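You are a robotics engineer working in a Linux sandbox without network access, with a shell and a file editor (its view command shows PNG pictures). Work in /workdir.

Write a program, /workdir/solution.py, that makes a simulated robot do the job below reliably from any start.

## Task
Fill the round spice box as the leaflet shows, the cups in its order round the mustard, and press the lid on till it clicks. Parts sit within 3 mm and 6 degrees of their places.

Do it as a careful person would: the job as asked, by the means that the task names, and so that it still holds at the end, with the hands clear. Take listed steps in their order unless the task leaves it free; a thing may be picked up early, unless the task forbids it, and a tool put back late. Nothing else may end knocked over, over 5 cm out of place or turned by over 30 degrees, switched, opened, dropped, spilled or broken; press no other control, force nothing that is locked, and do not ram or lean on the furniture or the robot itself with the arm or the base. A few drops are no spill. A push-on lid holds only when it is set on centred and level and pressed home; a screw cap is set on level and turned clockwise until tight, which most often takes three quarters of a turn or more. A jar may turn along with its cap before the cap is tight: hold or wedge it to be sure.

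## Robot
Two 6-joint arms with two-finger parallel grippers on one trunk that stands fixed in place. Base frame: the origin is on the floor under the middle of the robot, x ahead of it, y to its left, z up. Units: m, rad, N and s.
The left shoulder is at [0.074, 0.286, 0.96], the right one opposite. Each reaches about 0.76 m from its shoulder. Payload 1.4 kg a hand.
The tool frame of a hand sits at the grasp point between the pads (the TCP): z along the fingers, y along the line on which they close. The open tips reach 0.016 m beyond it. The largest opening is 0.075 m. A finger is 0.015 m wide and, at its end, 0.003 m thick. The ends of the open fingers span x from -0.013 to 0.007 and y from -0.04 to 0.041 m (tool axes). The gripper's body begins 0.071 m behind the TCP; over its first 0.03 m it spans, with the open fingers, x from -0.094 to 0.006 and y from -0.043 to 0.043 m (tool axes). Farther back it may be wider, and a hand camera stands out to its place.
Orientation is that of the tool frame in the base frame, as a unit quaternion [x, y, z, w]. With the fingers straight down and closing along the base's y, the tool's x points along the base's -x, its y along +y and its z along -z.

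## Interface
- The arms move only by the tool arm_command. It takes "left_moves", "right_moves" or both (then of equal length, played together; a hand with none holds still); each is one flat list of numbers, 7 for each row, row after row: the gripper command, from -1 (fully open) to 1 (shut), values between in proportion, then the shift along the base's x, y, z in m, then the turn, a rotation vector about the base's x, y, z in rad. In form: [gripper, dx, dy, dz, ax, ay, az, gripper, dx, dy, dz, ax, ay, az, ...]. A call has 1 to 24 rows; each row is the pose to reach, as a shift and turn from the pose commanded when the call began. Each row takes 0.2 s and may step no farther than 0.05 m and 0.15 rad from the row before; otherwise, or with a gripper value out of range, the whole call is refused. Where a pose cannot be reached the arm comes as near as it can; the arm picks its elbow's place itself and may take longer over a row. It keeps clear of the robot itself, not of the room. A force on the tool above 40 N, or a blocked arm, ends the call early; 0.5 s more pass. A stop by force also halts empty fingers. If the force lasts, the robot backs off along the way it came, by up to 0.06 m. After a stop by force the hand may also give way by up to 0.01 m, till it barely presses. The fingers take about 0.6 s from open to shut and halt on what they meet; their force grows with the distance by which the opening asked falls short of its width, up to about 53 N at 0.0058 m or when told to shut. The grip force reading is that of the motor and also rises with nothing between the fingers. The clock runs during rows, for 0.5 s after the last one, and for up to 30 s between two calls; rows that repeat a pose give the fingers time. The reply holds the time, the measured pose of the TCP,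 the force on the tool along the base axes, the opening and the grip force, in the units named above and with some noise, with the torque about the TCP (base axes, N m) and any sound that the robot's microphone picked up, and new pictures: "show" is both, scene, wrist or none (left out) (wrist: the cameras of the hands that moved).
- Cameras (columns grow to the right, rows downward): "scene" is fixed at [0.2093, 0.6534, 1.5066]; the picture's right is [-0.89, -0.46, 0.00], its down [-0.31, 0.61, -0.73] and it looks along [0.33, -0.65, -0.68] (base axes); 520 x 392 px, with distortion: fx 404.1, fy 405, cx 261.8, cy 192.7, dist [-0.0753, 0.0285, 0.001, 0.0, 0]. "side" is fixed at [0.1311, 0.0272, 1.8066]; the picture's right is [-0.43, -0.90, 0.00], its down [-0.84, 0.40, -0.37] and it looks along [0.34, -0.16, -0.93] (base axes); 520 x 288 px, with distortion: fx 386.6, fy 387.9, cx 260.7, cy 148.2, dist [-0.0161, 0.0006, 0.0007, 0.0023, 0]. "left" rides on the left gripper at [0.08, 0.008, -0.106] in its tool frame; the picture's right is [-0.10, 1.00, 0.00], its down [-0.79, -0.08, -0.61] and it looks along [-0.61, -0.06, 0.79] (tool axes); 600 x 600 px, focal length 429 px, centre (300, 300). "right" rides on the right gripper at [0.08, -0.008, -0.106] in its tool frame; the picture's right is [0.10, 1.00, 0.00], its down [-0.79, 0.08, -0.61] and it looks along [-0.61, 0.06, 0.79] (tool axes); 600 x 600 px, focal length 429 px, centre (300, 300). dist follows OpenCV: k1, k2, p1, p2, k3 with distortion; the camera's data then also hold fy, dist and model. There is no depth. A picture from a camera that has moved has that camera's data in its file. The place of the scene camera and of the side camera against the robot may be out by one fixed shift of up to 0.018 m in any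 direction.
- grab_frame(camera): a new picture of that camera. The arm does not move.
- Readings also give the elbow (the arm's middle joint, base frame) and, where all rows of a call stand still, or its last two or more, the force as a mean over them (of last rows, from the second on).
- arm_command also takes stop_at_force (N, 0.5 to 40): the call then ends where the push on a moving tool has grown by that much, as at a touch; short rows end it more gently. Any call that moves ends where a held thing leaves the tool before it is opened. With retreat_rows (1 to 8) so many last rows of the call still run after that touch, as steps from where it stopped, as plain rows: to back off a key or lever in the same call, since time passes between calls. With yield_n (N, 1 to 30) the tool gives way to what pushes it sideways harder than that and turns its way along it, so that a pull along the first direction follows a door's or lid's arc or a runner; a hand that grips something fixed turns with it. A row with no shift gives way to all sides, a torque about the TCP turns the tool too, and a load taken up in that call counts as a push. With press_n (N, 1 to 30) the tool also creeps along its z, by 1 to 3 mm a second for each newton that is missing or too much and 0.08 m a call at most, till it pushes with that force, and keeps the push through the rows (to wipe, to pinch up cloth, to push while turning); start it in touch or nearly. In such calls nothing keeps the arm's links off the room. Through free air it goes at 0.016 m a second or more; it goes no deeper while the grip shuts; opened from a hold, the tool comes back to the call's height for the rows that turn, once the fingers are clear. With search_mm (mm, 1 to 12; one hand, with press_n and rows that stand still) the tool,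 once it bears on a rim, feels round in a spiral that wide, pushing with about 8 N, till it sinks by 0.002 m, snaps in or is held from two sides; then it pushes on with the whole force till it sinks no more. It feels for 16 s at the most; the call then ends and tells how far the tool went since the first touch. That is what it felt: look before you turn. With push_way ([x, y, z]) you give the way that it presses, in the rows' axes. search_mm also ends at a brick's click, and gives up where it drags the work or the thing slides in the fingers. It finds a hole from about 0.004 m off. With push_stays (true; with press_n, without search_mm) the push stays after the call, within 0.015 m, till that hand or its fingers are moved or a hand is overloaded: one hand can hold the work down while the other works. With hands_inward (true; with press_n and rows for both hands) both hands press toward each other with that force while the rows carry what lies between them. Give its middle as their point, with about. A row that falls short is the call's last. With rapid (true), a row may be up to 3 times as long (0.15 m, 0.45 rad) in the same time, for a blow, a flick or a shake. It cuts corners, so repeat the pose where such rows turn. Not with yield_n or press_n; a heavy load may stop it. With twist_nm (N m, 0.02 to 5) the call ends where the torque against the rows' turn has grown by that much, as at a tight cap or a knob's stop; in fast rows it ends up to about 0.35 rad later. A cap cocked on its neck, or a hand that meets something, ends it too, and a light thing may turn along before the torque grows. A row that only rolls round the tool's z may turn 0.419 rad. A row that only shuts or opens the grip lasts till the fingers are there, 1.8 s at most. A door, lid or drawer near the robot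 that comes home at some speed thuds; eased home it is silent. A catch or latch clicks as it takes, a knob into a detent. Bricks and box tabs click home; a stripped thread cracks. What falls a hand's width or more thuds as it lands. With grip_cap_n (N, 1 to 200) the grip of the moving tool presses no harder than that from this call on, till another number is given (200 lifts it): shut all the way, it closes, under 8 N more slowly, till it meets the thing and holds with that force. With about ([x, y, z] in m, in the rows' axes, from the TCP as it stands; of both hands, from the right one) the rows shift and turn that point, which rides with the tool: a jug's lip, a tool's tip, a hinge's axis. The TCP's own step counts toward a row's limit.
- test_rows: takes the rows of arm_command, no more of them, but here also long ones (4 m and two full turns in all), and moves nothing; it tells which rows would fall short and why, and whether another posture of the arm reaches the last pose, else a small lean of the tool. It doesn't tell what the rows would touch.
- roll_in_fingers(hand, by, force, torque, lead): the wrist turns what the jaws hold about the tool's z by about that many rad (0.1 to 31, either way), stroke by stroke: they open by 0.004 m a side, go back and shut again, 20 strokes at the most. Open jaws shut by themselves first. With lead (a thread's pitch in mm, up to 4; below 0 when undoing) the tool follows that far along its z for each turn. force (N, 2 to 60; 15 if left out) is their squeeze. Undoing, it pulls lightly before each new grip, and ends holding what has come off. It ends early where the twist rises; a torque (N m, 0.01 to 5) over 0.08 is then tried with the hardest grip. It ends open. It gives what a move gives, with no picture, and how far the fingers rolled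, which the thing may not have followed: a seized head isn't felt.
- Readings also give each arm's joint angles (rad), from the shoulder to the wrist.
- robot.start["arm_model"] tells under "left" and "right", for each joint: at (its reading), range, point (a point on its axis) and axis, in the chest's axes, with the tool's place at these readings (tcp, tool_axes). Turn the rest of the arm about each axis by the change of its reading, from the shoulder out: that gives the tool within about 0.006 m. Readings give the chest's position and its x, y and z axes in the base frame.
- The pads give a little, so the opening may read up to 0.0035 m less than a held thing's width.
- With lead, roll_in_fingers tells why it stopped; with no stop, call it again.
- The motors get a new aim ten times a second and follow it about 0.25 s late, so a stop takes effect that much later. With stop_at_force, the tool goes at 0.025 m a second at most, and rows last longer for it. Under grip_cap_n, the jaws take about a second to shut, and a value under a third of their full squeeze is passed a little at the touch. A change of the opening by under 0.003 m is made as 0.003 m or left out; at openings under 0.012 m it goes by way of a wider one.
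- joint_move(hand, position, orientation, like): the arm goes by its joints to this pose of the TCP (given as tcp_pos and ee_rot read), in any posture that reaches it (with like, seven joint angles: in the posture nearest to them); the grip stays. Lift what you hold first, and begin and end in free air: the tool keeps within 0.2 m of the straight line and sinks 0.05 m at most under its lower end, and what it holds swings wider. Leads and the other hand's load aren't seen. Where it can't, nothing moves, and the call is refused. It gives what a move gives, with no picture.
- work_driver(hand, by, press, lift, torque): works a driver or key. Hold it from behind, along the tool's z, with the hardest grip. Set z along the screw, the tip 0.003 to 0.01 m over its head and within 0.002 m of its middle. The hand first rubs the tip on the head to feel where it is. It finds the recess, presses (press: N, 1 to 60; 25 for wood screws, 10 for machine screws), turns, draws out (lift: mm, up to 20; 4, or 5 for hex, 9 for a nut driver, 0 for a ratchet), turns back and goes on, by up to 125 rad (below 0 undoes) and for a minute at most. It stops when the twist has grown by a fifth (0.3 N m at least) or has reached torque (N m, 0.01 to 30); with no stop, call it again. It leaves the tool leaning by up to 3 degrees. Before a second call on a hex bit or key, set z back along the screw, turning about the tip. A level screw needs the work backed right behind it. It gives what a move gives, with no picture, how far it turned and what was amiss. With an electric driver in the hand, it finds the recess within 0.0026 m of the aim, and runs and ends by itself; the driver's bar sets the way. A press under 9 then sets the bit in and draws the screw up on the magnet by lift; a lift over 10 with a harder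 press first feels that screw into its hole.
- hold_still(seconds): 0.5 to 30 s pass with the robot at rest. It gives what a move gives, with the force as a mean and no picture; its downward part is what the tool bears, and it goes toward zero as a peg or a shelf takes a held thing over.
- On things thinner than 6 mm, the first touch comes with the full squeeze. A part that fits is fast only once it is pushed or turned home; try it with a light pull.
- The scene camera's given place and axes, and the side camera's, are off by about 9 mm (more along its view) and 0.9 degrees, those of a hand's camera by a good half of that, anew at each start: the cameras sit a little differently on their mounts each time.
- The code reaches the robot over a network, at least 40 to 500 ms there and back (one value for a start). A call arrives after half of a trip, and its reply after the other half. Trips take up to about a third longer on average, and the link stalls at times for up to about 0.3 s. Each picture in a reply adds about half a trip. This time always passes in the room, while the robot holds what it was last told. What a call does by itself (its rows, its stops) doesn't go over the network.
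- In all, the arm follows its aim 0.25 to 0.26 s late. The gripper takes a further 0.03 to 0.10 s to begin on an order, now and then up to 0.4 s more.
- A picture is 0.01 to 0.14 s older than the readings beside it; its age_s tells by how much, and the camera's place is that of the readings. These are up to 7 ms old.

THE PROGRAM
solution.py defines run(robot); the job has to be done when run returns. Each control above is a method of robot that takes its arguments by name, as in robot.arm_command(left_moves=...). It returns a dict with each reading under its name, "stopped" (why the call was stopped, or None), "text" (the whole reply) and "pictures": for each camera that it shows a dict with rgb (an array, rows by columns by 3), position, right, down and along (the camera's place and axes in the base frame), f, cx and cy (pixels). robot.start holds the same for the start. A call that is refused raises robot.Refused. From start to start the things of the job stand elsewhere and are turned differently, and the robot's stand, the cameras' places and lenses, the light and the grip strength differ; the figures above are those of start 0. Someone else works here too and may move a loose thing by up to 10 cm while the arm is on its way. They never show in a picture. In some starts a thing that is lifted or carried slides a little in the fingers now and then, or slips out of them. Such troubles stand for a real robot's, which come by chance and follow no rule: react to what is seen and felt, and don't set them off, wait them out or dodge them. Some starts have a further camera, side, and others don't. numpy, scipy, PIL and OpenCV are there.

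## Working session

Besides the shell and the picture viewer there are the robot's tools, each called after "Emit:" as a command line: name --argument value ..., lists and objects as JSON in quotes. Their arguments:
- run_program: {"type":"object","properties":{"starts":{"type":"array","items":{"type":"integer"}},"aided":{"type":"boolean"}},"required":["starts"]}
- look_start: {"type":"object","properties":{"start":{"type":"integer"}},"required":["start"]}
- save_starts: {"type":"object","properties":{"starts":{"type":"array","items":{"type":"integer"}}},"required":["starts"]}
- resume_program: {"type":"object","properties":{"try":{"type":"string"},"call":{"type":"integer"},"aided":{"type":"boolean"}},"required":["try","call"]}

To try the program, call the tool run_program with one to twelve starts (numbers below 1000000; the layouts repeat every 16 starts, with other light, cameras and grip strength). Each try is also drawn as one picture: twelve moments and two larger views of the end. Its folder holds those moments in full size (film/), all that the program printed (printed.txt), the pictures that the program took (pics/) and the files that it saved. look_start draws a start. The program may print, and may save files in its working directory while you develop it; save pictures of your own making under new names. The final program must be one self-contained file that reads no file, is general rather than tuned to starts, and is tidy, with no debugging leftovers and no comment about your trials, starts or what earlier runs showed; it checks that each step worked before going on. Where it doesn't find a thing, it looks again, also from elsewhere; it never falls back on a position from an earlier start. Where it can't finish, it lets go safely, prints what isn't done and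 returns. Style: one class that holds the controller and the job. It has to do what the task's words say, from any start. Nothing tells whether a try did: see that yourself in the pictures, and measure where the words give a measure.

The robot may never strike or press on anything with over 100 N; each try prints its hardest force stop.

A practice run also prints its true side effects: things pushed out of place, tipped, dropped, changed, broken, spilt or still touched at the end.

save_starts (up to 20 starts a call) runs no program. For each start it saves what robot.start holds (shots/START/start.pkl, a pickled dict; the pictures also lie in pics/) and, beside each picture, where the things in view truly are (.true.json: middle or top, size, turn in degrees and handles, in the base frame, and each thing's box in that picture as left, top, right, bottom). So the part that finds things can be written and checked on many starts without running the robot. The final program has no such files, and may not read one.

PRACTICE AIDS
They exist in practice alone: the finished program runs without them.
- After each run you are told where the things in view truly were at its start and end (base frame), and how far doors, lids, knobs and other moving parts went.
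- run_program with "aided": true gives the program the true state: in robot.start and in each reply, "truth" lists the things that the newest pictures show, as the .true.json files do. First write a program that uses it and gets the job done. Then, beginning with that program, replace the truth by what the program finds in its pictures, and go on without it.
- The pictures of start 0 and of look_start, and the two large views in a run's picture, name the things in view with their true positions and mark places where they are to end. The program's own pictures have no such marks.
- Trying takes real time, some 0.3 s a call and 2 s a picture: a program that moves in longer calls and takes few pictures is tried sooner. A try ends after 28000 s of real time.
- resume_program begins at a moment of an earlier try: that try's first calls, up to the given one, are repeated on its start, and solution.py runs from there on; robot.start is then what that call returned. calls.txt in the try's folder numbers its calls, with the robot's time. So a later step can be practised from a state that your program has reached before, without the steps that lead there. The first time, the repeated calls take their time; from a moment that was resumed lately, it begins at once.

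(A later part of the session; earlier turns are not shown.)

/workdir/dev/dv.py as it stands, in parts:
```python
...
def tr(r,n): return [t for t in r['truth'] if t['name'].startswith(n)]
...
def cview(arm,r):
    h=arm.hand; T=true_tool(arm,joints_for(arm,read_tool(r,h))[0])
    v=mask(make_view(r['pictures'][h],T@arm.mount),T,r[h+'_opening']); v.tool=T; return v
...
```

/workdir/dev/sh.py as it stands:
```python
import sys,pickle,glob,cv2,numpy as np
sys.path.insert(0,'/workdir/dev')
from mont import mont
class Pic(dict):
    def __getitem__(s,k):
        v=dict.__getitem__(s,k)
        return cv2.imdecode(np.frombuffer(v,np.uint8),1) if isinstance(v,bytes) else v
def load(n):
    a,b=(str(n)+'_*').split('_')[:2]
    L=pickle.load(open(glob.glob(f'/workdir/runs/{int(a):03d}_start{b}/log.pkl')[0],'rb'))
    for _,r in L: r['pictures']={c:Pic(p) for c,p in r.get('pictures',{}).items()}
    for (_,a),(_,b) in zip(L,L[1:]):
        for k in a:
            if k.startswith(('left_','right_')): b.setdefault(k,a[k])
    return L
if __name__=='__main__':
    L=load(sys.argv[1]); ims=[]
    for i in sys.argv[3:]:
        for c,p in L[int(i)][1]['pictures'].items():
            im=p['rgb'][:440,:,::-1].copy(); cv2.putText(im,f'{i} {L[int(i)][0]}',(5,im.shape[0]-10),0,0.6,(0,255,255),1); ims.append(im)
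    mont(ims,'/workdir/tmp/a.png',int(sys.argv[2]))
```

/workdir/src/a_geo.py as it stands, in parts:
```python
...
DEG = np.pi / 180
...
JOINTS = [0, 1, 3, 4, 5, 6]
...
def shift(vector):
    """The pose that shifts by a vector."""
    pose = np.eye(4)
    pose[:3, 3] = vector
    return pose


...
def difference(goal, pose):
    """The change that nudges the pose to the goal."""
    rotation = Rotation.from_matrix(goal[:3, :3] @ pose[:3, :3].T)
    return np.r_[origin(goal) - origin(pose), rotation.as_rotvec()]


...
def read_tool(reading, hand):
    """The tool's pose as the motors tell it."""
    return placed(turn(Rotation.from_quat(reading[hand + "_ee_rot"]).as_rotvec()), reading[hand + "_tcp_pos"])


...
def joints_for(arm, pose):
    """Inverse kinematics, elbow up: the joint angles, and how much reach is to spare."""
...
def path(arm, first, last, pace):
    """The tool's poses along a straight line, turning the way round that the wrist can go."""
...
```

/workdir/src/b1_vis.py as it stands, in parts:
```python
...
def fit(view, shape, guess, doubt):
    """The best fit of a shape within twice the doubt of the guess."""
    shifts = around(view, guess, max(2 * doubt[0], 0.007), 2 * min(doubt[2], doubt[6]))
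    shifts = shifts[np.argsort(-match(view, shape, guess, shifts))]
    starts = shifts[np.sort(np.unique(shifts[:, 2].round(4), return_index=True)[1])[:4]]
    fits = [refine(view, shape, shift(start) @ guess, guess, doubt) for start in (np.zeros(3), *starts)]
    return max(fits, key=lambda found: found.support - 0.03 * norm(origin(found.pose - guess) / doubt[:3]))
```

View /workdir/tmp/a.png

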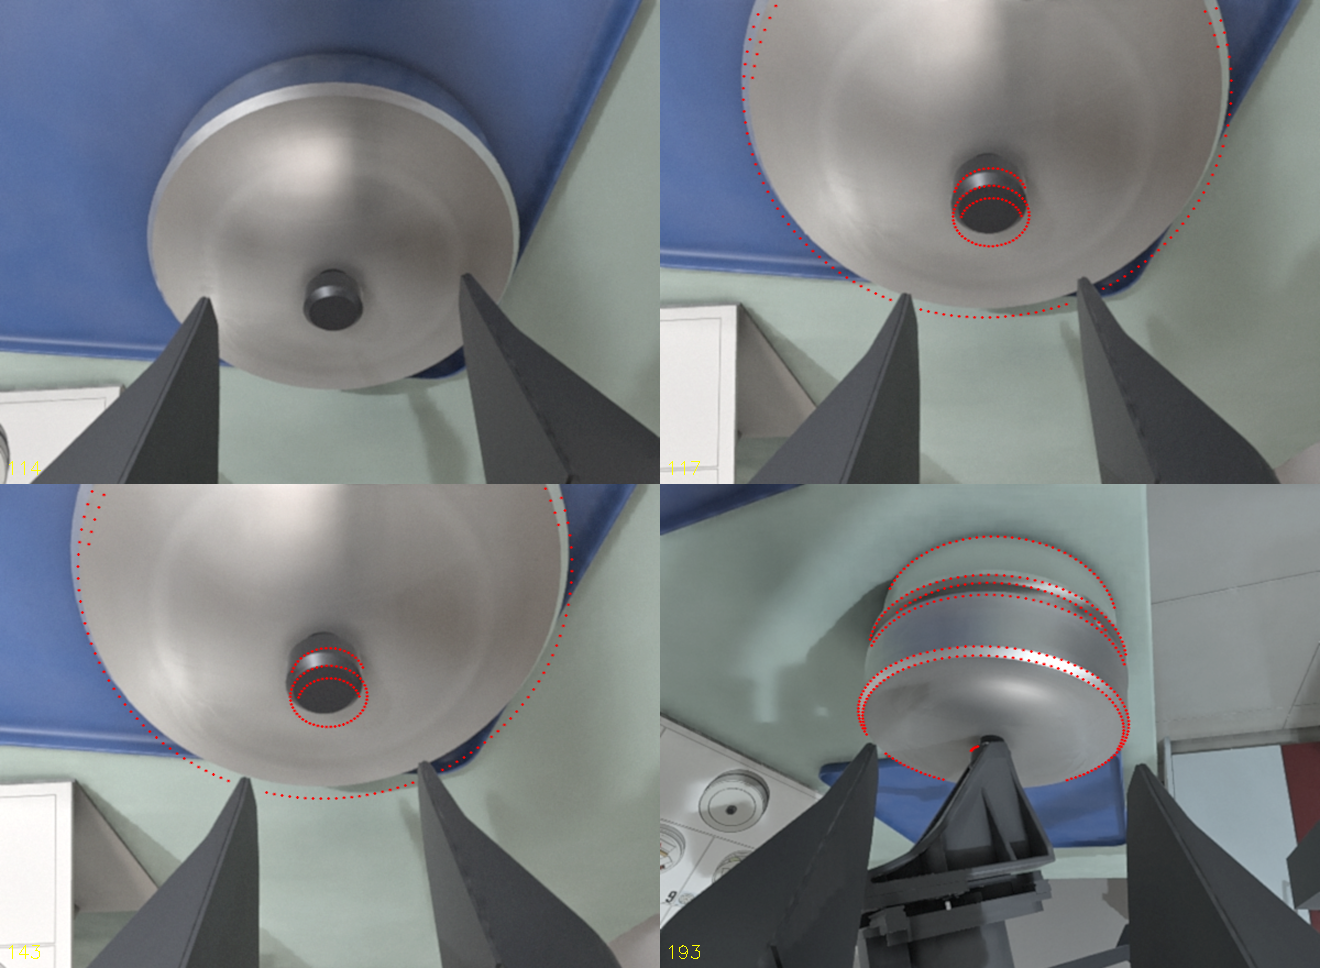

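```bash
cd /workdir
cat > tmp/t8.py <<'E'
import sys,re,time; sys.path.insert(0,'dev')
from dv import *
L=load(23); S=pickle.loads(L[111][1]['state']); arm=S['left']
for i,(tag,r) in enumerate(L):
    if 111<i<164 and 'left' in r['pictures']:
        v=cview(arm,r); t=tr(r,'spice box lid')[0]; g=shift(np.array(t['centre'])-.029*Z)
        f=fit(v,lid_shape,shift([.008,0,0])@g,(.012,.012,.005,.1,.1,.001,1)); d=difference(f.pose,g); q=joints_for(arm,read_tool(r,'left'))[0]
        print(i,'%.2f'%f.support,d[:3]*1000,d[3:5]/DEG,q/DEG,(q-np.array(r['left_joint angles'])[JOINTS])/DEG)
print(arm.limits.T/DEG, arm.middle/DEG)
E
python3 tmp/t8.py
```

```text
114 0.81 [16.33 -2.8   9.52] [ 0.72 -0.59] [-10.01  57.42  43.33  64.77  89.47  -0.47] [ 0.01  0.01 -0.05  0.08 -0.02  0.04]
117 0.89 [ 9.26 -5.13 -0.59] [ 0.82 -0.37] [-9.1  62.11 37.78 58.47 90.62  1.99] [ 0.01  0.23 -0.32  0.26  0.04  0.1 ]
123 0.79 [19.23 -1.13  8.86] [ 0.92 -0.93] [-9.94 56.22 43.3  63.45 89.38 -0.35] [-0.03  0.13 -0.18  0.02  0.   -0.06]
126 0.86 [ 6.77 -5.16 -1.44] [ 0.82 -0.38] [-9.4  59.15 43.45 53.55 90.38  1.77] [-0.01  0.14 -0.32  0.26 -0.04 -0.01]
132 0.82 [15.93 -1.85  6.85] [ 0.97 -2.1 ] [-10.33  55.95  45.15  61.52  89.27  -0.48] [-0.02  0.03 -0.17  0.05 -0.05  0.04]
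135 0.89 [ 6.21 -4.8  -1.89] [ 0.93 -0.34] [-9.27 58.47 45.03 53.33 90.81  1.81] [ 0.01  0.09 -0.18  0.1   0.11  0.09]
140 0.84 [13.69 -2.28  5.44] [ 0.97 -1.78] [-10.09  55.59  44.86  62.15  89.52  -0.62] [-0.01  0.08 -0.23  0.15  0.02 -0.05]
143 0.89 [ 6.02 -5.4  -2.17] [ 0.86 -0.41] [-9.3  57.82 46.61 52.29 90.57  1.83] [-0.02  0.01 -0.08 -0.02 -0.02 -0.06]
148 0.28 [25.66 -0.07 10.1 ] [ 0.31 -0.78] [-10.24  58.49  39.5   65.09  89.42  -0.65] [-0.04  0.28 -0.38  0.29  0.04 -0.08]
150 0.74 [ 7.42 -2.94  0.08] [1.32 0.36] [-6.64 53.27 40.85 73.54 95.57 42.42] [-0.06 -0.13  0.17 -0.15 -0.06  0.02]
152 0.80 [ 6.44 -1.33 -1.69] [1.57 0.1 ] [-8.46 57.49 43.04 66.45 95.46 40.74] [-0.04  0.08 -0.16  0.04 -0.05 -0.06]
155 0.88 [ 5.88 -3.01 -1.44] [ 0.91 -0.47] [-9.2  58.78 46.81 53.06 91.35  1.52] [ 0.03  0.05 -0.12 -0.05  0.08 -0.08]
157 0.88 [ 4.72 -3.51 -2.18] [ 0.8  -0.62] [-9.33 58.64 51.25 48.32 91.03  1.33] [-0.05 -0.09  0.03 -0.1   0.04  0.01]
159 0.87 [ 4.6  -3.78 -2.03] [ 0.69 -0.72] [-9.44 57.77 53.58 46.42 90.29  0.79] [-0.04 -0.04  0.18 -0.17 -0.13 -0.12]
161 0.83 [ 4.3  -4.95 -2.4 ] [ 0.63 -0.65] [-9.37 58.7  54.49 44.27 89.88  0.59] [ 0.02  0.08 -0.29  0.27 -0.13  0.01]
163 0.79 [ 4.12 -4.85 -1.91] [ 0.78 -0.73] [-9.33 58.67 55.74 43.51 90.04  0.59] [ 0.06  0.05 -0.24  0.2   0.03  0.01]
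[[-148.  -88.    2.  -88.    2. -118.]
 [ 173.  118.  175.   88.  178.  118.]] [40.52 44.54 63.48 64.93 90.01 -0.06]
```

```bash
cd /workdir && ls -la . src dev runs && wc -l src/*.py && cat dev/build.sh
```

```text
.:
total 132
drwxr-xr-x 10 agent agent  4096 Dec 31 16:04 .
drwxr-xr-x 22 root  root   4096 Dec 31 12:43 ..
drwxr-xr-x  2 agent agent  4096 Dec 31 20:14 __pycache__
drwxr-xr-x  2 agent agent  4096 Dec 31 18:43 dev
drwxr-xr-x  2 agent agent  4096 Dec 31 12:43 pics
drwxr-xr-x 30 agent agent  4096 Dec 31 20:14 runs
drwxr-xr-x 18 agent agent  4096 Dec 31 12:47 shots
-rw-r--r--  1 agent agent 83642 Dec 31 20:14 solution.py
drwxr-xr-x  2 agent agent  4096 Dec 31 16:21 src
drwxr-xr-x  3 agent agent  4096 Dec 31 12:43 start0
drwxr-xr-x  2 agent agent  4096 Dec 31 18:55 tmp

dev:
total 116
drwxr-xr-x  2 agent agent 4096 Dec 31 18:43 .
drwxr-xr-x 10 agent agent 4096 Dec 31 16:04 ..
-rw-r--r--  1 agent agent 2165 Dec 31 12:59 base.py
-rwxr-xr-x  1 agent agent  236 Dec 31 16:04 build.sh
-rw-r--r--  1 agent agent  797 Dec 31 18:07 crop.py
-rw-r--r--  1 agent agent 4940 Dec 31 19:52 dbg.py
-rw-r--r--  1 agent agent 4938 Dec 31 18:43 dv.py
-rw-r--r--  1 agent agent 1108 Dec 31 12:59 e1.py
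-rw-r--r--  1 agent agent 1379 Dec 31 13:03 e2.py
-rw-r--r--  1 agent agent 1182 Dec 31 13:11 e3.py
-rw-r--r--  1 agent agent 1269 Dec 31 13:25 e4.py
-rw-r--r--  1 agent agent 3334 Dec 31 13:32 e5.py
-rw-r--r--  1 agent agent 1533 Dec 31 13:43 e5b.py
-rw-r--r--  1 agent agent 2622 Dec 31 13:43 e6.py
-rw-r--r--  1 agent agent 3725 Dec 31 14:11 e7.py
-rw-r--r--  1 agent agent  819 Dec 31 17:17 e8.py
-rw-r--r--  1 agent agent  555 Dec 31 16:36 ed.py
-rw-r--r--  1 agent agent 1942 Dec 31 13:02 kin.py
-rw-r--r--  1 agent agent  469 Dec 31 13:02 mont.py
-rw-r--r--  1 agent agent 1718 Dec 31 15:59 plantest.py
-rwxr-xr-x  1 agent agent  290 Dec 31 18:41 q.sh
-rw-r--r--  1 agent agent 1232 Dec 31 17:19 rec.py
-rw-r--r--  1 agent agent  701 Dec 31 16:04 replay.py
-rw-r--r--  1 agent agent  513 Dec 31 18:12 res.py
-rw-r--r--  1 agent agent  948 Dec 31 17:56 sh.py
-rw-r--r--  1 agent agent  725 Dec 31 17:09 show.py
-rw-r--r--  1 agent agent 2281 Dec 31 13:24 vis0.py

runs:
total 120
drwxr-xr-x 30 agent agent 4096 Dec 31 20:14 .
drwxr-xr-x 10 agent agent 4096 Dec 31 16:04 ..
drwxr-xr-x  3 agent agent 4096 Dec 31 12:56 002_start13
drwxr-xr-x  4 agent agent 4096 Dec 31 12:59 003_start0
drwxr-xr-x  4 agent agent 4096 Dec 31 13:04 004_start8
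drwxr-xr-x  4 agent agent 4096 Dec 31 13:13 005_start2
drwxr-xr-x  4 agent agent 4096 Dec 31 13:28 006_start2
drwxr-xr-x  4 agent agent 4096 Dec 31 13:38 007_start2
drwxr-xr-x  4 agent agent 4096 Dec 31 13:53 008_start2
drwxr-xr-x  4 agent agent 4096 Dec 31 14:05 009_start100
drwxr-xr-x  4 agent agent 4096 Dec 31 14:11 010_start101
drwxr-xr-x  4 agent agent 4096 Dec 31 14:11 010_start102
drwxr-xr-x  4 agent agent 4096 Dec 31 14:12 010_start103
drwxr-xr-x  4 agent agent 4096 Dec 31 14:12 010_start105
drwxr-xr-x  4 agent agent 4096 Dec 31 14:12 010_start107
drwxr-xr-x  4 agent agent 4096 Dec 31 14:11 010_start109
drwxr-xr-x  4 agent agent 4096 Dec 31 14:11 010_start110
drwxr-xr-x  4 agent agent 4096 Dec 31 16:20 011_start2
drwxr-xr-x  4 agent agent 4096 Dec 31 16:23 012_start2
drwxr-xr-x  4 agent agent 4096 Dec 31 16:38 013_start2
drwxr-xr-x  4 agent agent 4096 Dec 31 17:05 014_start2
drwxr-xr-x  3 agent agent 4096 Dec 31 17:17 015_start2
drwxr-xr-x  4 agent agent 4096 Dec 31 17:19 016_start2
drwxr-xr-x  4 agent agent 4096 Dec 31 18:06 017_start2
drwxr-xr-x  4 agent agent 4096 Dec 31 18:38 018_start2
drwxr-xr-x  4 agent agent 4096 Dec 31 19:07 019_start2
drwxr-xr-x  4 agent agent 4096 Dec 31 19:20 020_start2
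drwxr-xr-x  4 agent agent 4096 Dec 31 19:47 021_start2
drwxr-xr-x  4 agent agent 4096 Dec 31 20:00 022_start2
drwxr-xr-x  4 agent agent 4096 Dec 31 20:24 023_start2

src:
total 72
drwxr-xr-x  2 agent agent  4096 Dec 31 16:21 .
drwxr-xr-x 10 agent agent  4096 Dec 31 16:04 ..
-rw-r--r--  1 agent agent  9710 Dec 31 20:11 a_geo.py
-rw-r--r--  1 agent agent  8314 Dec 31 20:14 b1_vis.py
-rw-r--r--  1 agent agent 11296 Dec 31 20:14 b2_shapes.py
-rw-r--r--  1 agent agent  2400 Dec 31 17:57 b3_cal.py
-rw-r--r--  1 agent agent  2709 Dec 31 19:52 b4_plan.py
-rw-r--r--  1 agent agent 20227 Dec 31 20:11 c_job.py
  224 src/a_geo.py
  160 src/b1_vis.py
  222 src/b2_shapes.py
   42 src/b3_cal.py
   44 src/b4_plan.py
  415 src/c_job.py
 1107 total
#!/bin/bash
# dev/build.sh [dbg [extra files]]
cd /workdir
if [ "$1" = dbg ]; then shift; cat src/*.py dev/rec.py dev/dbg.py "$@" > solution.py; else cat src/*.py > solution.py; fi
python3 -m py_compile solution.py && wc -l solution.py
```

```bash
cd /workdir && cat src/a_geo.py src/b1_vis.py
```

```text
"""Fill the round spice box as its leaflet shows and press the lid on.

Each arm first calibrates its joints and its camera on the round things in view. Every part is then
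picked, measured in the fingers and steered to its place by the hand camera, and checked there.
Poses are 4 x 4 matrices in the base frame; lengths are in metres.
"""
from itertools import product
from types import SimpleNamespace

import cv2
import numpy as np
from numpy.linalg import inv, norm
from scipy.optimize import least_squares
from scipy.spatial.transform import Rotation

DEG = np.pi / 180
X, Y, Z = np.eye(3)
SQUARE = ((-1, -1), (1, -1), (1, 1), (-1, 1), (-1, -1))

# The leaflet: the cups clockwise round the mustard, and the spoon's slot over the last of them.
RING = ("urad dal", "chilli", "turmeric", "chana dal", "fennel", "cumin")
CUPS = ("mustard",) + RING
STICKS = ("first stick", "second stick")
RING_RADIUS, SLOT_RADIUS = 0.0505, 0.042

# The parts. Cups, box and plate have their origin in the middle of their rim; the x of box and plate
# points to the last cup and the spoon's slot. The lid has its origin in the middle of its lower edge.
# Sticks and spoon have theirs in their middle, with x along them, toward the spoon's bowl.
CUP_RADIUS, CUP_INSIDE, CUP_BODY, CUP_HEIGHT = 0.0241, 0.0204, 0.023, 0.036
BOX_RADIUS, BOX_INSIDE, BOX_HEIGHT = 0.0796, 0.076, 0.048
PLATE_RADIUS, PLATE_FLOOR = 0.0795, -0.0047
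LID_RADIUS = 0.084
TRAY_FLOOR = 0.004
WORKTOP = 0.75  # a usual table's height, which serves until the table is measured

# The spices beside the steel of their cups, as logarithms: red, red over green, green over blue.
COLOURS = {"mustard": (-1.26, 0.03, 0.0), "urad dal": (-0.11, 0.02, 0.08), "chilli": (-0.31, 0.74, 0.05),
           "turmeric": (-0.27, 0.26, 0.81), "chana dal": (-0.24, 0.36, 0.49), "fennel": (-0.5, -0.14, 0.41),
           "cumin": (-0.58, 0.15, 0.19)}
BRASS, CINNAMON = (0.11, 0.28), (0.37, 0.15)

# A finger's outline in the hand's picture, in tool axes; y counts outward from the pad.
FINGER_OUTLINE = np.array([(-0.026, 0, -0.0136), (-0.005, 0, 0.0138), (0.0063, 0, 0.015),
                           (0.006, 0.0028, 0.016), (0.006, 0.0084, -0.011), (0.006, 0.0186, -0.036)])
FINGER_ROOT = np.array([(0.006, 0.027, -0.058), (-0.09, 0.027, -0.058), (-0.09, 0, -0.058)])
WIDE_OPEN = 0.075
CAMERAS = {"left": (0.08, 0.008, -0.106), "right": (0.08, -0.008, -0.106)}
PAD = np.array((-0.001, 0, 0.010))  # where the fingers take hold, in tool axes
SIGHT = np.array((0, -0.25, 0.968))  # the line of sight past the fingers, in camera axes
JOINTS = [0, 1, 3, 4, 5, 6]
JOINT_LAG = np.array([0.0022, 0.005, 0.002, 0.0025, 0.003, 0.002])

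# Ways to look at a point: heading, tilt and lean of the hand in degrees, and the camera's distance.
SURVEY = ((80, 0, -10, 0.24), (45, 15, 10, 0.22), (0, -8, 0, 0.3), (0, 25, 0, 0.26), (-45, 15, -10, 0.22),
          (-80, 0, 10, 0.24), (0, 0, 20, 0.2), (0, 10, 0, 0.17), (0, 0, -20, 0.2))
NEAR, WATCH = (0, 0, 0, 0.25), (25, 33, 0, 0.32)

# How far a pose is in doubt: along x, y and z, about them, and along the line of sight.
LOOSE = (0.006, 0.006, 0.004, 0.03, 0.03, 0.1, 1)
LYING = (0.006, 0.006, 0.001, 0.004, 0.004, 0.1, 1)
LEVEL = (0.004, 0.004, 0.003, 0.004, 0.004, 0.03, 1)
SLIDING = (0.004, 0.004, 0.00002, 0.0002, 0.0002, 0.03, 1)
HELD = (0.002, 0.002, 0.002, 0.02, 0.02, 0.02, 1)
HELD_END_ON = (0.002, 0.002, 0.002, 0.01, 0.01, 0.02, 0.0002)


def turn(vector):
    """The pose that turns by a rotation vector."""
    pose = np.eye(4)
    pose[:3, :3] = cv2.Rodrigues(np.asarray(vector, float))[0]
    return pose


def shift(vector):
    """The pose that shifts by a vector."""
    pose = np.eye(4)
    pose[:3, 3] = vector
    return pose


def origin(pose):
    return pose[:3, 3].copy()


def placed(pose, point):
    """The pose with its origin moved to the point."""
    return shift(point - origin(pose)) @ pose


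def levelled(pose):
    return placed(turn(Z * bearing(pose[:3, 0])), origin(pose))


def nudged(pose, change):
    """The pose shifted by change[:3] and turned about its origin by change[3:]."""
    return placed(turn(change[3:]) @ pose, origin(pose) + change[:3])


def difference(goal, pose):
    """The change that nudges the pose to the goal."""
    rotation = Rotation.from_matrix(goal[:3, :3] @ pose[:3, :3].T)
    return np.r_[origin(goal) - origin(pose), rotation.as_rotvec()]


def apply(pose, points):
    return np.asarray(points) @ pose[:3, :3].T + pose[:3, 3]


def unit(vectors):
    return vectors / (norm(vectors, axis=-1, keepdims=True) + 1e-12)


def bearing(vector):
    return np.arctan2(vector[1], vector[0])


def toward(angle):
    return np.stack([np.cos(angle), np.sin(angle), np.zeros_like(angle)], -1)


def wrapped(angle, period=2 * np.pi):
    return (angle + period / 2) % period - period / 2


def hand_down(heading, tilt, lean=0.0):
    """Fingers down and camera behind; tilted toward the heading, then leant about it."""
    return turn(Z * heading) @ turn(X * lean) @ turn(Y * (np.pi - tilt))


def read_tool(reading, hand):
    """The tool's pose as the motors tell it."""
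    return placed(turn(Rotation.from_quat(reading[hand + "_ee_rot"]).as_rotvec()), reading[hand + "_tcp_pos"])


def read_camera(picture):
    axes = np.array([picture["right"], picture["down"], picture["along"]]).T
    return placed(turn(Rotation.from_matrix(axes).as_rotvec()), picture["position"])


def read_arm(start, hand):
    """An arm's dimensions, from the robot's own model of it, and its state."""
    model, chest = start["arm_model"][hand], np.array(start["chest position"])
    points = np.array(model["point"])[JOINTS] + chest
    axes = unit(np.array(model["axis"])[JOINTS])
    tool = shift(np.array(model["tcp"]) + chest)
    tool[:3, :3] = Rotation.from_matrix(np.array(model["tool_axes"]).T).as_matrix()
    wrist = points[5] + axes[5] * ((points[4] - points[5]) @ axes[5])
    arm = SimpleNamespace(
        points=points, axes=axes, tool=tool, at=np.array(model["at"])[JOINTS],
        limits=np.array(model["range"])[JOINTS], wrist=apply(inv(tool), wrist),
        shoulder=norm((points[1] - points[0])[:2]), upper=norm(points[2] - points[1]),
        fore=norm(points[3] - points[2]), link=norm(wrist - points[3]), sign=np.ones(6), zero=np.zeros(6),
        hand=hand, mount=inv(read_tool(start, hand)) @ read_camera(start["pictures"][hand]),
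        stand=np.eye(4), offsets=np.zeros(6), gains=np.zeros(6), middle=np.zeros(6),
        command=read_tool(start, hand), sag=np.zeros(6), opening=WIDE_OPEN, steel=np.zeros(3), load=None)
    angles = joints_for(arm, tool)[0]
    arm.sign = np.sign(joints_for(arm, tool_at(arm, arm.at + 0.02))[0] - angles)
    arm.zero = arm.at - arm.sign * angles
    return arm


def tool_at(arm, joints):
    """Forward kinematics."""
    pose = np.eye(4)
    for point, axis, angle in zip(arm.points, arm.axes, joints - arm.at):
        link = turn(axis * angle)
        link[:3, 3] = point - link[:3, :3] @ point
        pose = pose @ link
    return pose @ arm.tool


def joints_for(arm, pose):
    """Inverse kinematics, elbow up: the joint angles, and how much reach is to spare."""
    wrist = apply(pose, arm.wrist) - arm.points[0]
    swing = bearing(wrist)
    out, side, along = toward(swing), toward(swing + np.pi / 2), pose[:3, 2]
    pitch = np.arctan2(along @ out, along[2]) % (2 * np.pi)
    ahead = wrist @ out - arm.shoulder - arm.link * np.sin(pitch)
    up = wrist[2] + arm.points[0, 2] - arm.points[1, 2] - arm.link * np.cos(pitch)
    span = np.hypot(ahead, up)
    elbow = np.arccos(np.clip((span ** 2 - arm.upper ** 2 - arm.fore ** 2) / (2 * arm.upper * arm.fore), -1, 1))
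    shoulder = np.arctan2(ahead, up) - np.arctan2(arm.fore * np.sin(elbow), arm.upper + arm.fore * np.cos(elbow))
    roll = np.arctan2(side @ pose[:3, 0], side @ pose[:3, 1])
    angles = np.array([swing, shoulder, elbow, pitch - shoulder - elbow, np.arcsin(along @ side), roll])
    return arm.zero + arm.sign * angles, arm.upper + arm.fore - span


def true_tool(arm, joints):
    """Where the tool truly is when the joints read these angles."""
    return arm.stand @ tool_at(arm, joints + arm.offsets + arm.gains * (joints - arm.middle))


def readings_for(arm, pose):
    """The angles that the joints read when the tool truly is at this pose."""
    angles = joints_for(arm, inv(arm.stand) @ pose)[0]
    return (angles - arm.offsets + arm.gains * arm.middle) / (1 + arm.gains)


def leeway(arm, pose):
    """About how far the pose is from being out of the arm's reach."""
    angles = readings_for(arm, pose)
    room = np.minimum(angles - arm.limits[:, 0], arm.limits[:, 1] - angles).min()
    return min(joints_for(arm, inv(arm.stand) @ pose)[1] - 0.008, 0.15 * (room - 0.04))


def pulled_in(arm, pose):
    """The pose, drawn toward the arm's foot as far as it takes to reach it."""
    for _ in range(150):
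        inward = (arm.points[0] - origin(pose)) * (1, 1, 0)
        if leeway(arm, pose) >= 0 or norm(inward) < 0.25:
            break
        pose = shift(0.002 * unit(inward)) @ pose
    return pose


def path(arm, first, last, pace):
    """The tool's poses along a straight line, turning the way round that the wrist can go."""
    joints = readings_for(arm, last) - readings_for(arm, first)
    spin = joints[0] - joints[5]
    spin += wrapped(bearing(last[:3, 1]) - bearing(first[:3, 1]) - spin)
    change = difference(placed(turn(-spin * Z) @ last, origin(last)), first)
    count = int(max(norm(change[:3]) / pace, (abs(spin) + norm(change[3:])) / 0.115)) + 1
    return [pulled_in(arm, nudged(nudged(first, change * share), np.r_[0, 0, 0, spin * share * Z]))
            for share in np.arange(1, count + 1) / count]


def make_view(picture, pose):
    """A picture made ready for measuring; "tone" holds brightness and two colour differences."""
    rgb = cv2.GaussianBlur(np.asarray(picture["rgb"], np.float32), (0, 0), 0.8)
    tone = rgb @ np.array([[1 / 3, 1, -0.5], [1 / 3, -1, -0.5], [1 / 3, 0, 1]], np.float32)
    tone[..., 1:] = cv2.GaussianBlur(tone[..., 1:], (0, 0), 0.8)
    return SimpleNamespace(picture=picture, rgb=rgb, tone=tone, pose=pose, focal=picture["f"],
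                           centre=np.array([picture["cx"], picture["cy"]]) - 0.5,
                           clear=np.pad(np.ones(np.subtract(rgb.shape[:2], 8), np.uint8), 4))


def project(view, points):
    local = apply(inv(view.pose), points)
    return local[..., :2] / np.maximum(local[..., 2:], 0.005) * view.focal + view.centre


def lookup(image, pixels):
    """The image's values at the nearest pixels."""
    spots = np.clip(np.rint(pixels), 0, np.subtract(image.shape[1::-1], 1)).astype(int)
    return image[spots[..., 1], spots[..., 0]]


def sample(image, pixels):
    """The image's values, interpolated, at a table of pixels."""
    return cv2.remap(image, pixels.astype(np.float32), None, cv2.INTER_LINEAR)


def without(view, points, convex=True):
    """The view with the part that these points enclose marked as hidden."""
    corners = np.rint(project(view, points)).astype(np.int32)
    corners = cv2.convexHull(corners) if convex else corners
    clear = cv2.polylines(cv2.fillPoly(view.clear.copy(), [corners], 0), [corners], True, 0, 7)
    return SimpleNamespace(**{**vars(view), "clear": clear})


# An outline is a table with a row for each of its points: place, direction of the edge, and
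# contrast (1: brighter to the left of the edge seen from above, -1: darker, 0: either way).

def circle(radius, height=0.0, contrast=0):
    count = round(460 * np.sqrt(radius))
    angles = np.arange(count) * 2 * np.pi / count
    return np.c_[radius * toward(angles) + height * Z, toward(angles + np.pi / 2), np.full(count, contrast)]


def lines(corners, spacing=0.002):
    corners = np.array(corners)
    spans = np.diff(corners, axis=0)
    counts = np.ceil(norm(spans, axis=1) / spacing).astype(int)
    line = np.repeat(np.arange(len(spans)), counts)
    shares = np.concatenate([np.arange(0.5, count) / count for count in counts])
    return np.c_[corners[line] + spans[line] * shares[:, None], unit(spans[line]), np.zeros(len(line))]


def moved(outline, pose):
    return np.c_[apply(pose, outline[:, :3]), outline[:, 3:6] @ pose[:3, :3].T, outline[:, 6]]


def rounded(outline, eye, radius):
    """The contour, on the eye's right, of a rod of this radius along the outline (below 0: on its left)."""
    return np.c_[outline[:, :3] + radius * unit(np.cross(outline[:, 3:6], eye - outline[:, :3])), outline[:, 3:]]


def facing(outline, eye, least=0.15):
    """The part of a circle round an upright wall that is turned toward the eye."""
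    return outline[np.sum(unit(outline[:, :2]) * unit(eye[:2] - outline[:, :2]), 1) > least]


def contour(points, eye):
    """The contour of the convex body round these points."""
    rays = (points - eye) @ np.linalg.svd(eye[None])[2].T
    corners = points[cv2.convexHull(np.float32(rays[:, 1:] / rays[:, :1]), returnPoints=False).ravel()]
    return lines(np.r_[corners, corners[:1]])


def trace(view, shape, pose):
    """A shape's outline as this view sees it: points, their pixels, the edges' normals and contrasts."""
    outline = moved(shape(apply(inv(pose), origin(view.pose))), pose)
    points = outline[:, :3]
    pixels = project(view, points)
    along = unit(project(view, points + 1e-4 * outline[:, 3:6]) - pixels)
    return points, pixels, np.c_[along[:, 1], -along[:, 0]], outline[:, 6]


def edge_strength(change, contrast):
    return np.where(contrast == 0, norm(change, axis=-1), np.maximum(change[..., 0] * contrast, 0))


def grid(reach, step, heights=(0.0,)):
    """Level shifts within this reach, at each of the heights."""
    line = np.arange(-round(reach / step), round(reach / step) + 1) * step
    shifts = np.stack(np.meshgrid(line, line, heights), -1).reshape(-1, 3)
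    return shifts[norm(shifts[:, :2], axis=1) <= reach + step / 2]


def around(view, pose, reach, depth):
    """Level shifts within a reach, each also moved along the line of sight by up to this depth."""
    shifts = grid(reach, 0.001, np.arange(-round(depth / 0.002), round(depth / 0.002) + 1) * 0.002)
    ray = origin(pose) - origin(view.pose)
    return shifts + shifts[:, 2:] * (ray / ray[2] - Z)


def match(view, shape, pose, shifts):
    """How well the shape's outline lies on edges of the picture, for each shift of the pose."""
    if not hasattr(view, "slopes"):
        tone = cv2.GaussianBlur(view.tone, (0, 0), 0.9)
        level = cv2.blur(tone[..., 0], (15, 15))[..., None] + 30
        view.slopes = [cv2.Sobel(tone, -1, k, 1 - k, scale=1 / 8) / level for k in (1, 0)]
    traced = trace(view, shape, pose)
    points, _, normals, contrast = (table[::1 + len(table) * len(shifts) // 3000000] for table in traced)
    pixels = project(view, points + shifts[:, None])
    change = lookup(view.slopes[0], pixels) * normals[:, :1] + lookup(view.slopes[1], pixels) * normals[:, 1:]
    strength, seen = edge_strength(change, contrast), lookup(view.clear, pixels)
    counts = seen.sum(1)
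    return np.sum(seen * strength / (strength + 0.03), 1) / np.maximum(counts, 0.8 * counts.max() + 1)


def nearest_edges(view, pixels, normals, contrast, reach):
    """How far along its normal each pixel lies from an edge, and how distinct that edge is (0 to 1)."""
    steps = np.arange(-reach - 1, reach + 1.1, 0.5)
    profile = sample(view.tone, pixels[:, None] + normals[:, None] * steps[:, None])
    change = (profile[:, 2:] - profile[:, :-2]) / (profile[..., :1].mean(1, keepdims=True) + 30)
    strength = edge_strength(change, contrast[:, None])
    before, here, after, steps = strength[:, :-2], strength[:, 1:-1], strength[:, 2:], steps[2:-2]
    distinct = here ** 2 / (here ** 2 + 0.015 ** 2) * (here >= before) * (here > after)
    best = np.arange(len(pixels)), np.argmax(distinct * np.sqrt(here) * np.exp(-(steps / reach) ** 2), 1)
    fine = 0.25 * (after - before)[best] / np.maximum((2 * here - before - after)[best], 1e-9)
    return steps[best[1]] + np.clip(fine, -0.25, 0.25), distinct[best] * lookup(view.clear, pixels)


def refine(view, shape, pose, guess, doubt):
    """Draw a shape from a pose onto the nearest edges, bound to a guess that is in doubt by so much.

    Gives the pose, the share of the outline that is in view, and the share of that which lies on edges.
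    """
    ray = np.r_[unit(origin(guess - view.pose)) / doubt[6], 0, 0, 0]
    trust = np.diag(1 / np.square(doubt[:6])) + np.outer(ray, ray)
    for reach in (4, 3, 2, 2):
        points, pixels, normals, contrast = trace(view, shape, pose)
        gaps, distinct = nearest_edges(view, pixels, normals, contrast, reach)
        pull = np.stack([np.sum((project(view, points + 1e-5 * axis) - pixels) * normals, 1) / 1e-5
                         for axis in (X, Y, Z)], 1)
        slopes = np.c_[pull, np.cross(points - origin(pose), pull)]
        change, astray = np.zeros(6), difference(pose, guess)
        for scale in (reach, reach / 2, reach / 3):
            weights = 0.5 * distinct / (1 + ((gaps - slopes @ change) / scale) ** 2)
            change = np.linalg.solve((slopes.T * weights) @ slopes + trust, slopes.T @ (weights * gaps) - trust @ astray)
        pose = nudged(pose, change)
    seen = lookup(view.clear, pixels)
    support = np.sum(distinct * (abs(gaps - slopes @ change) < 1.0)) / max(seen.sum(), 1)
    return SimpleNamespace(pose=pose, seen=seen.mean(), support=support)


def fit(view, shape, guess, doubt):
    """The best fit of a shape within twice the doubt of the guess."""
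    shifts = around(view, guess, max(2 * doubt[0], 0.007), 2 * min(doubt[2], doubt[6]))
    shifts = shifts[np.argsort(-match(view, shape, guess, shifts))]
    starts = shifts[np.sort(np.unique(shifts[:, 2].round(4), return_index=True)[1])[:4]]
    fits = [refine(view, shape, shift(start) @ guess, guess, doubt) for start in (np.zeros(3), *starts)]
    return max(fits, key=lambda found: found.support - 0.03 * norm(origin(found.pose - guess) / doubt[:3]))
```

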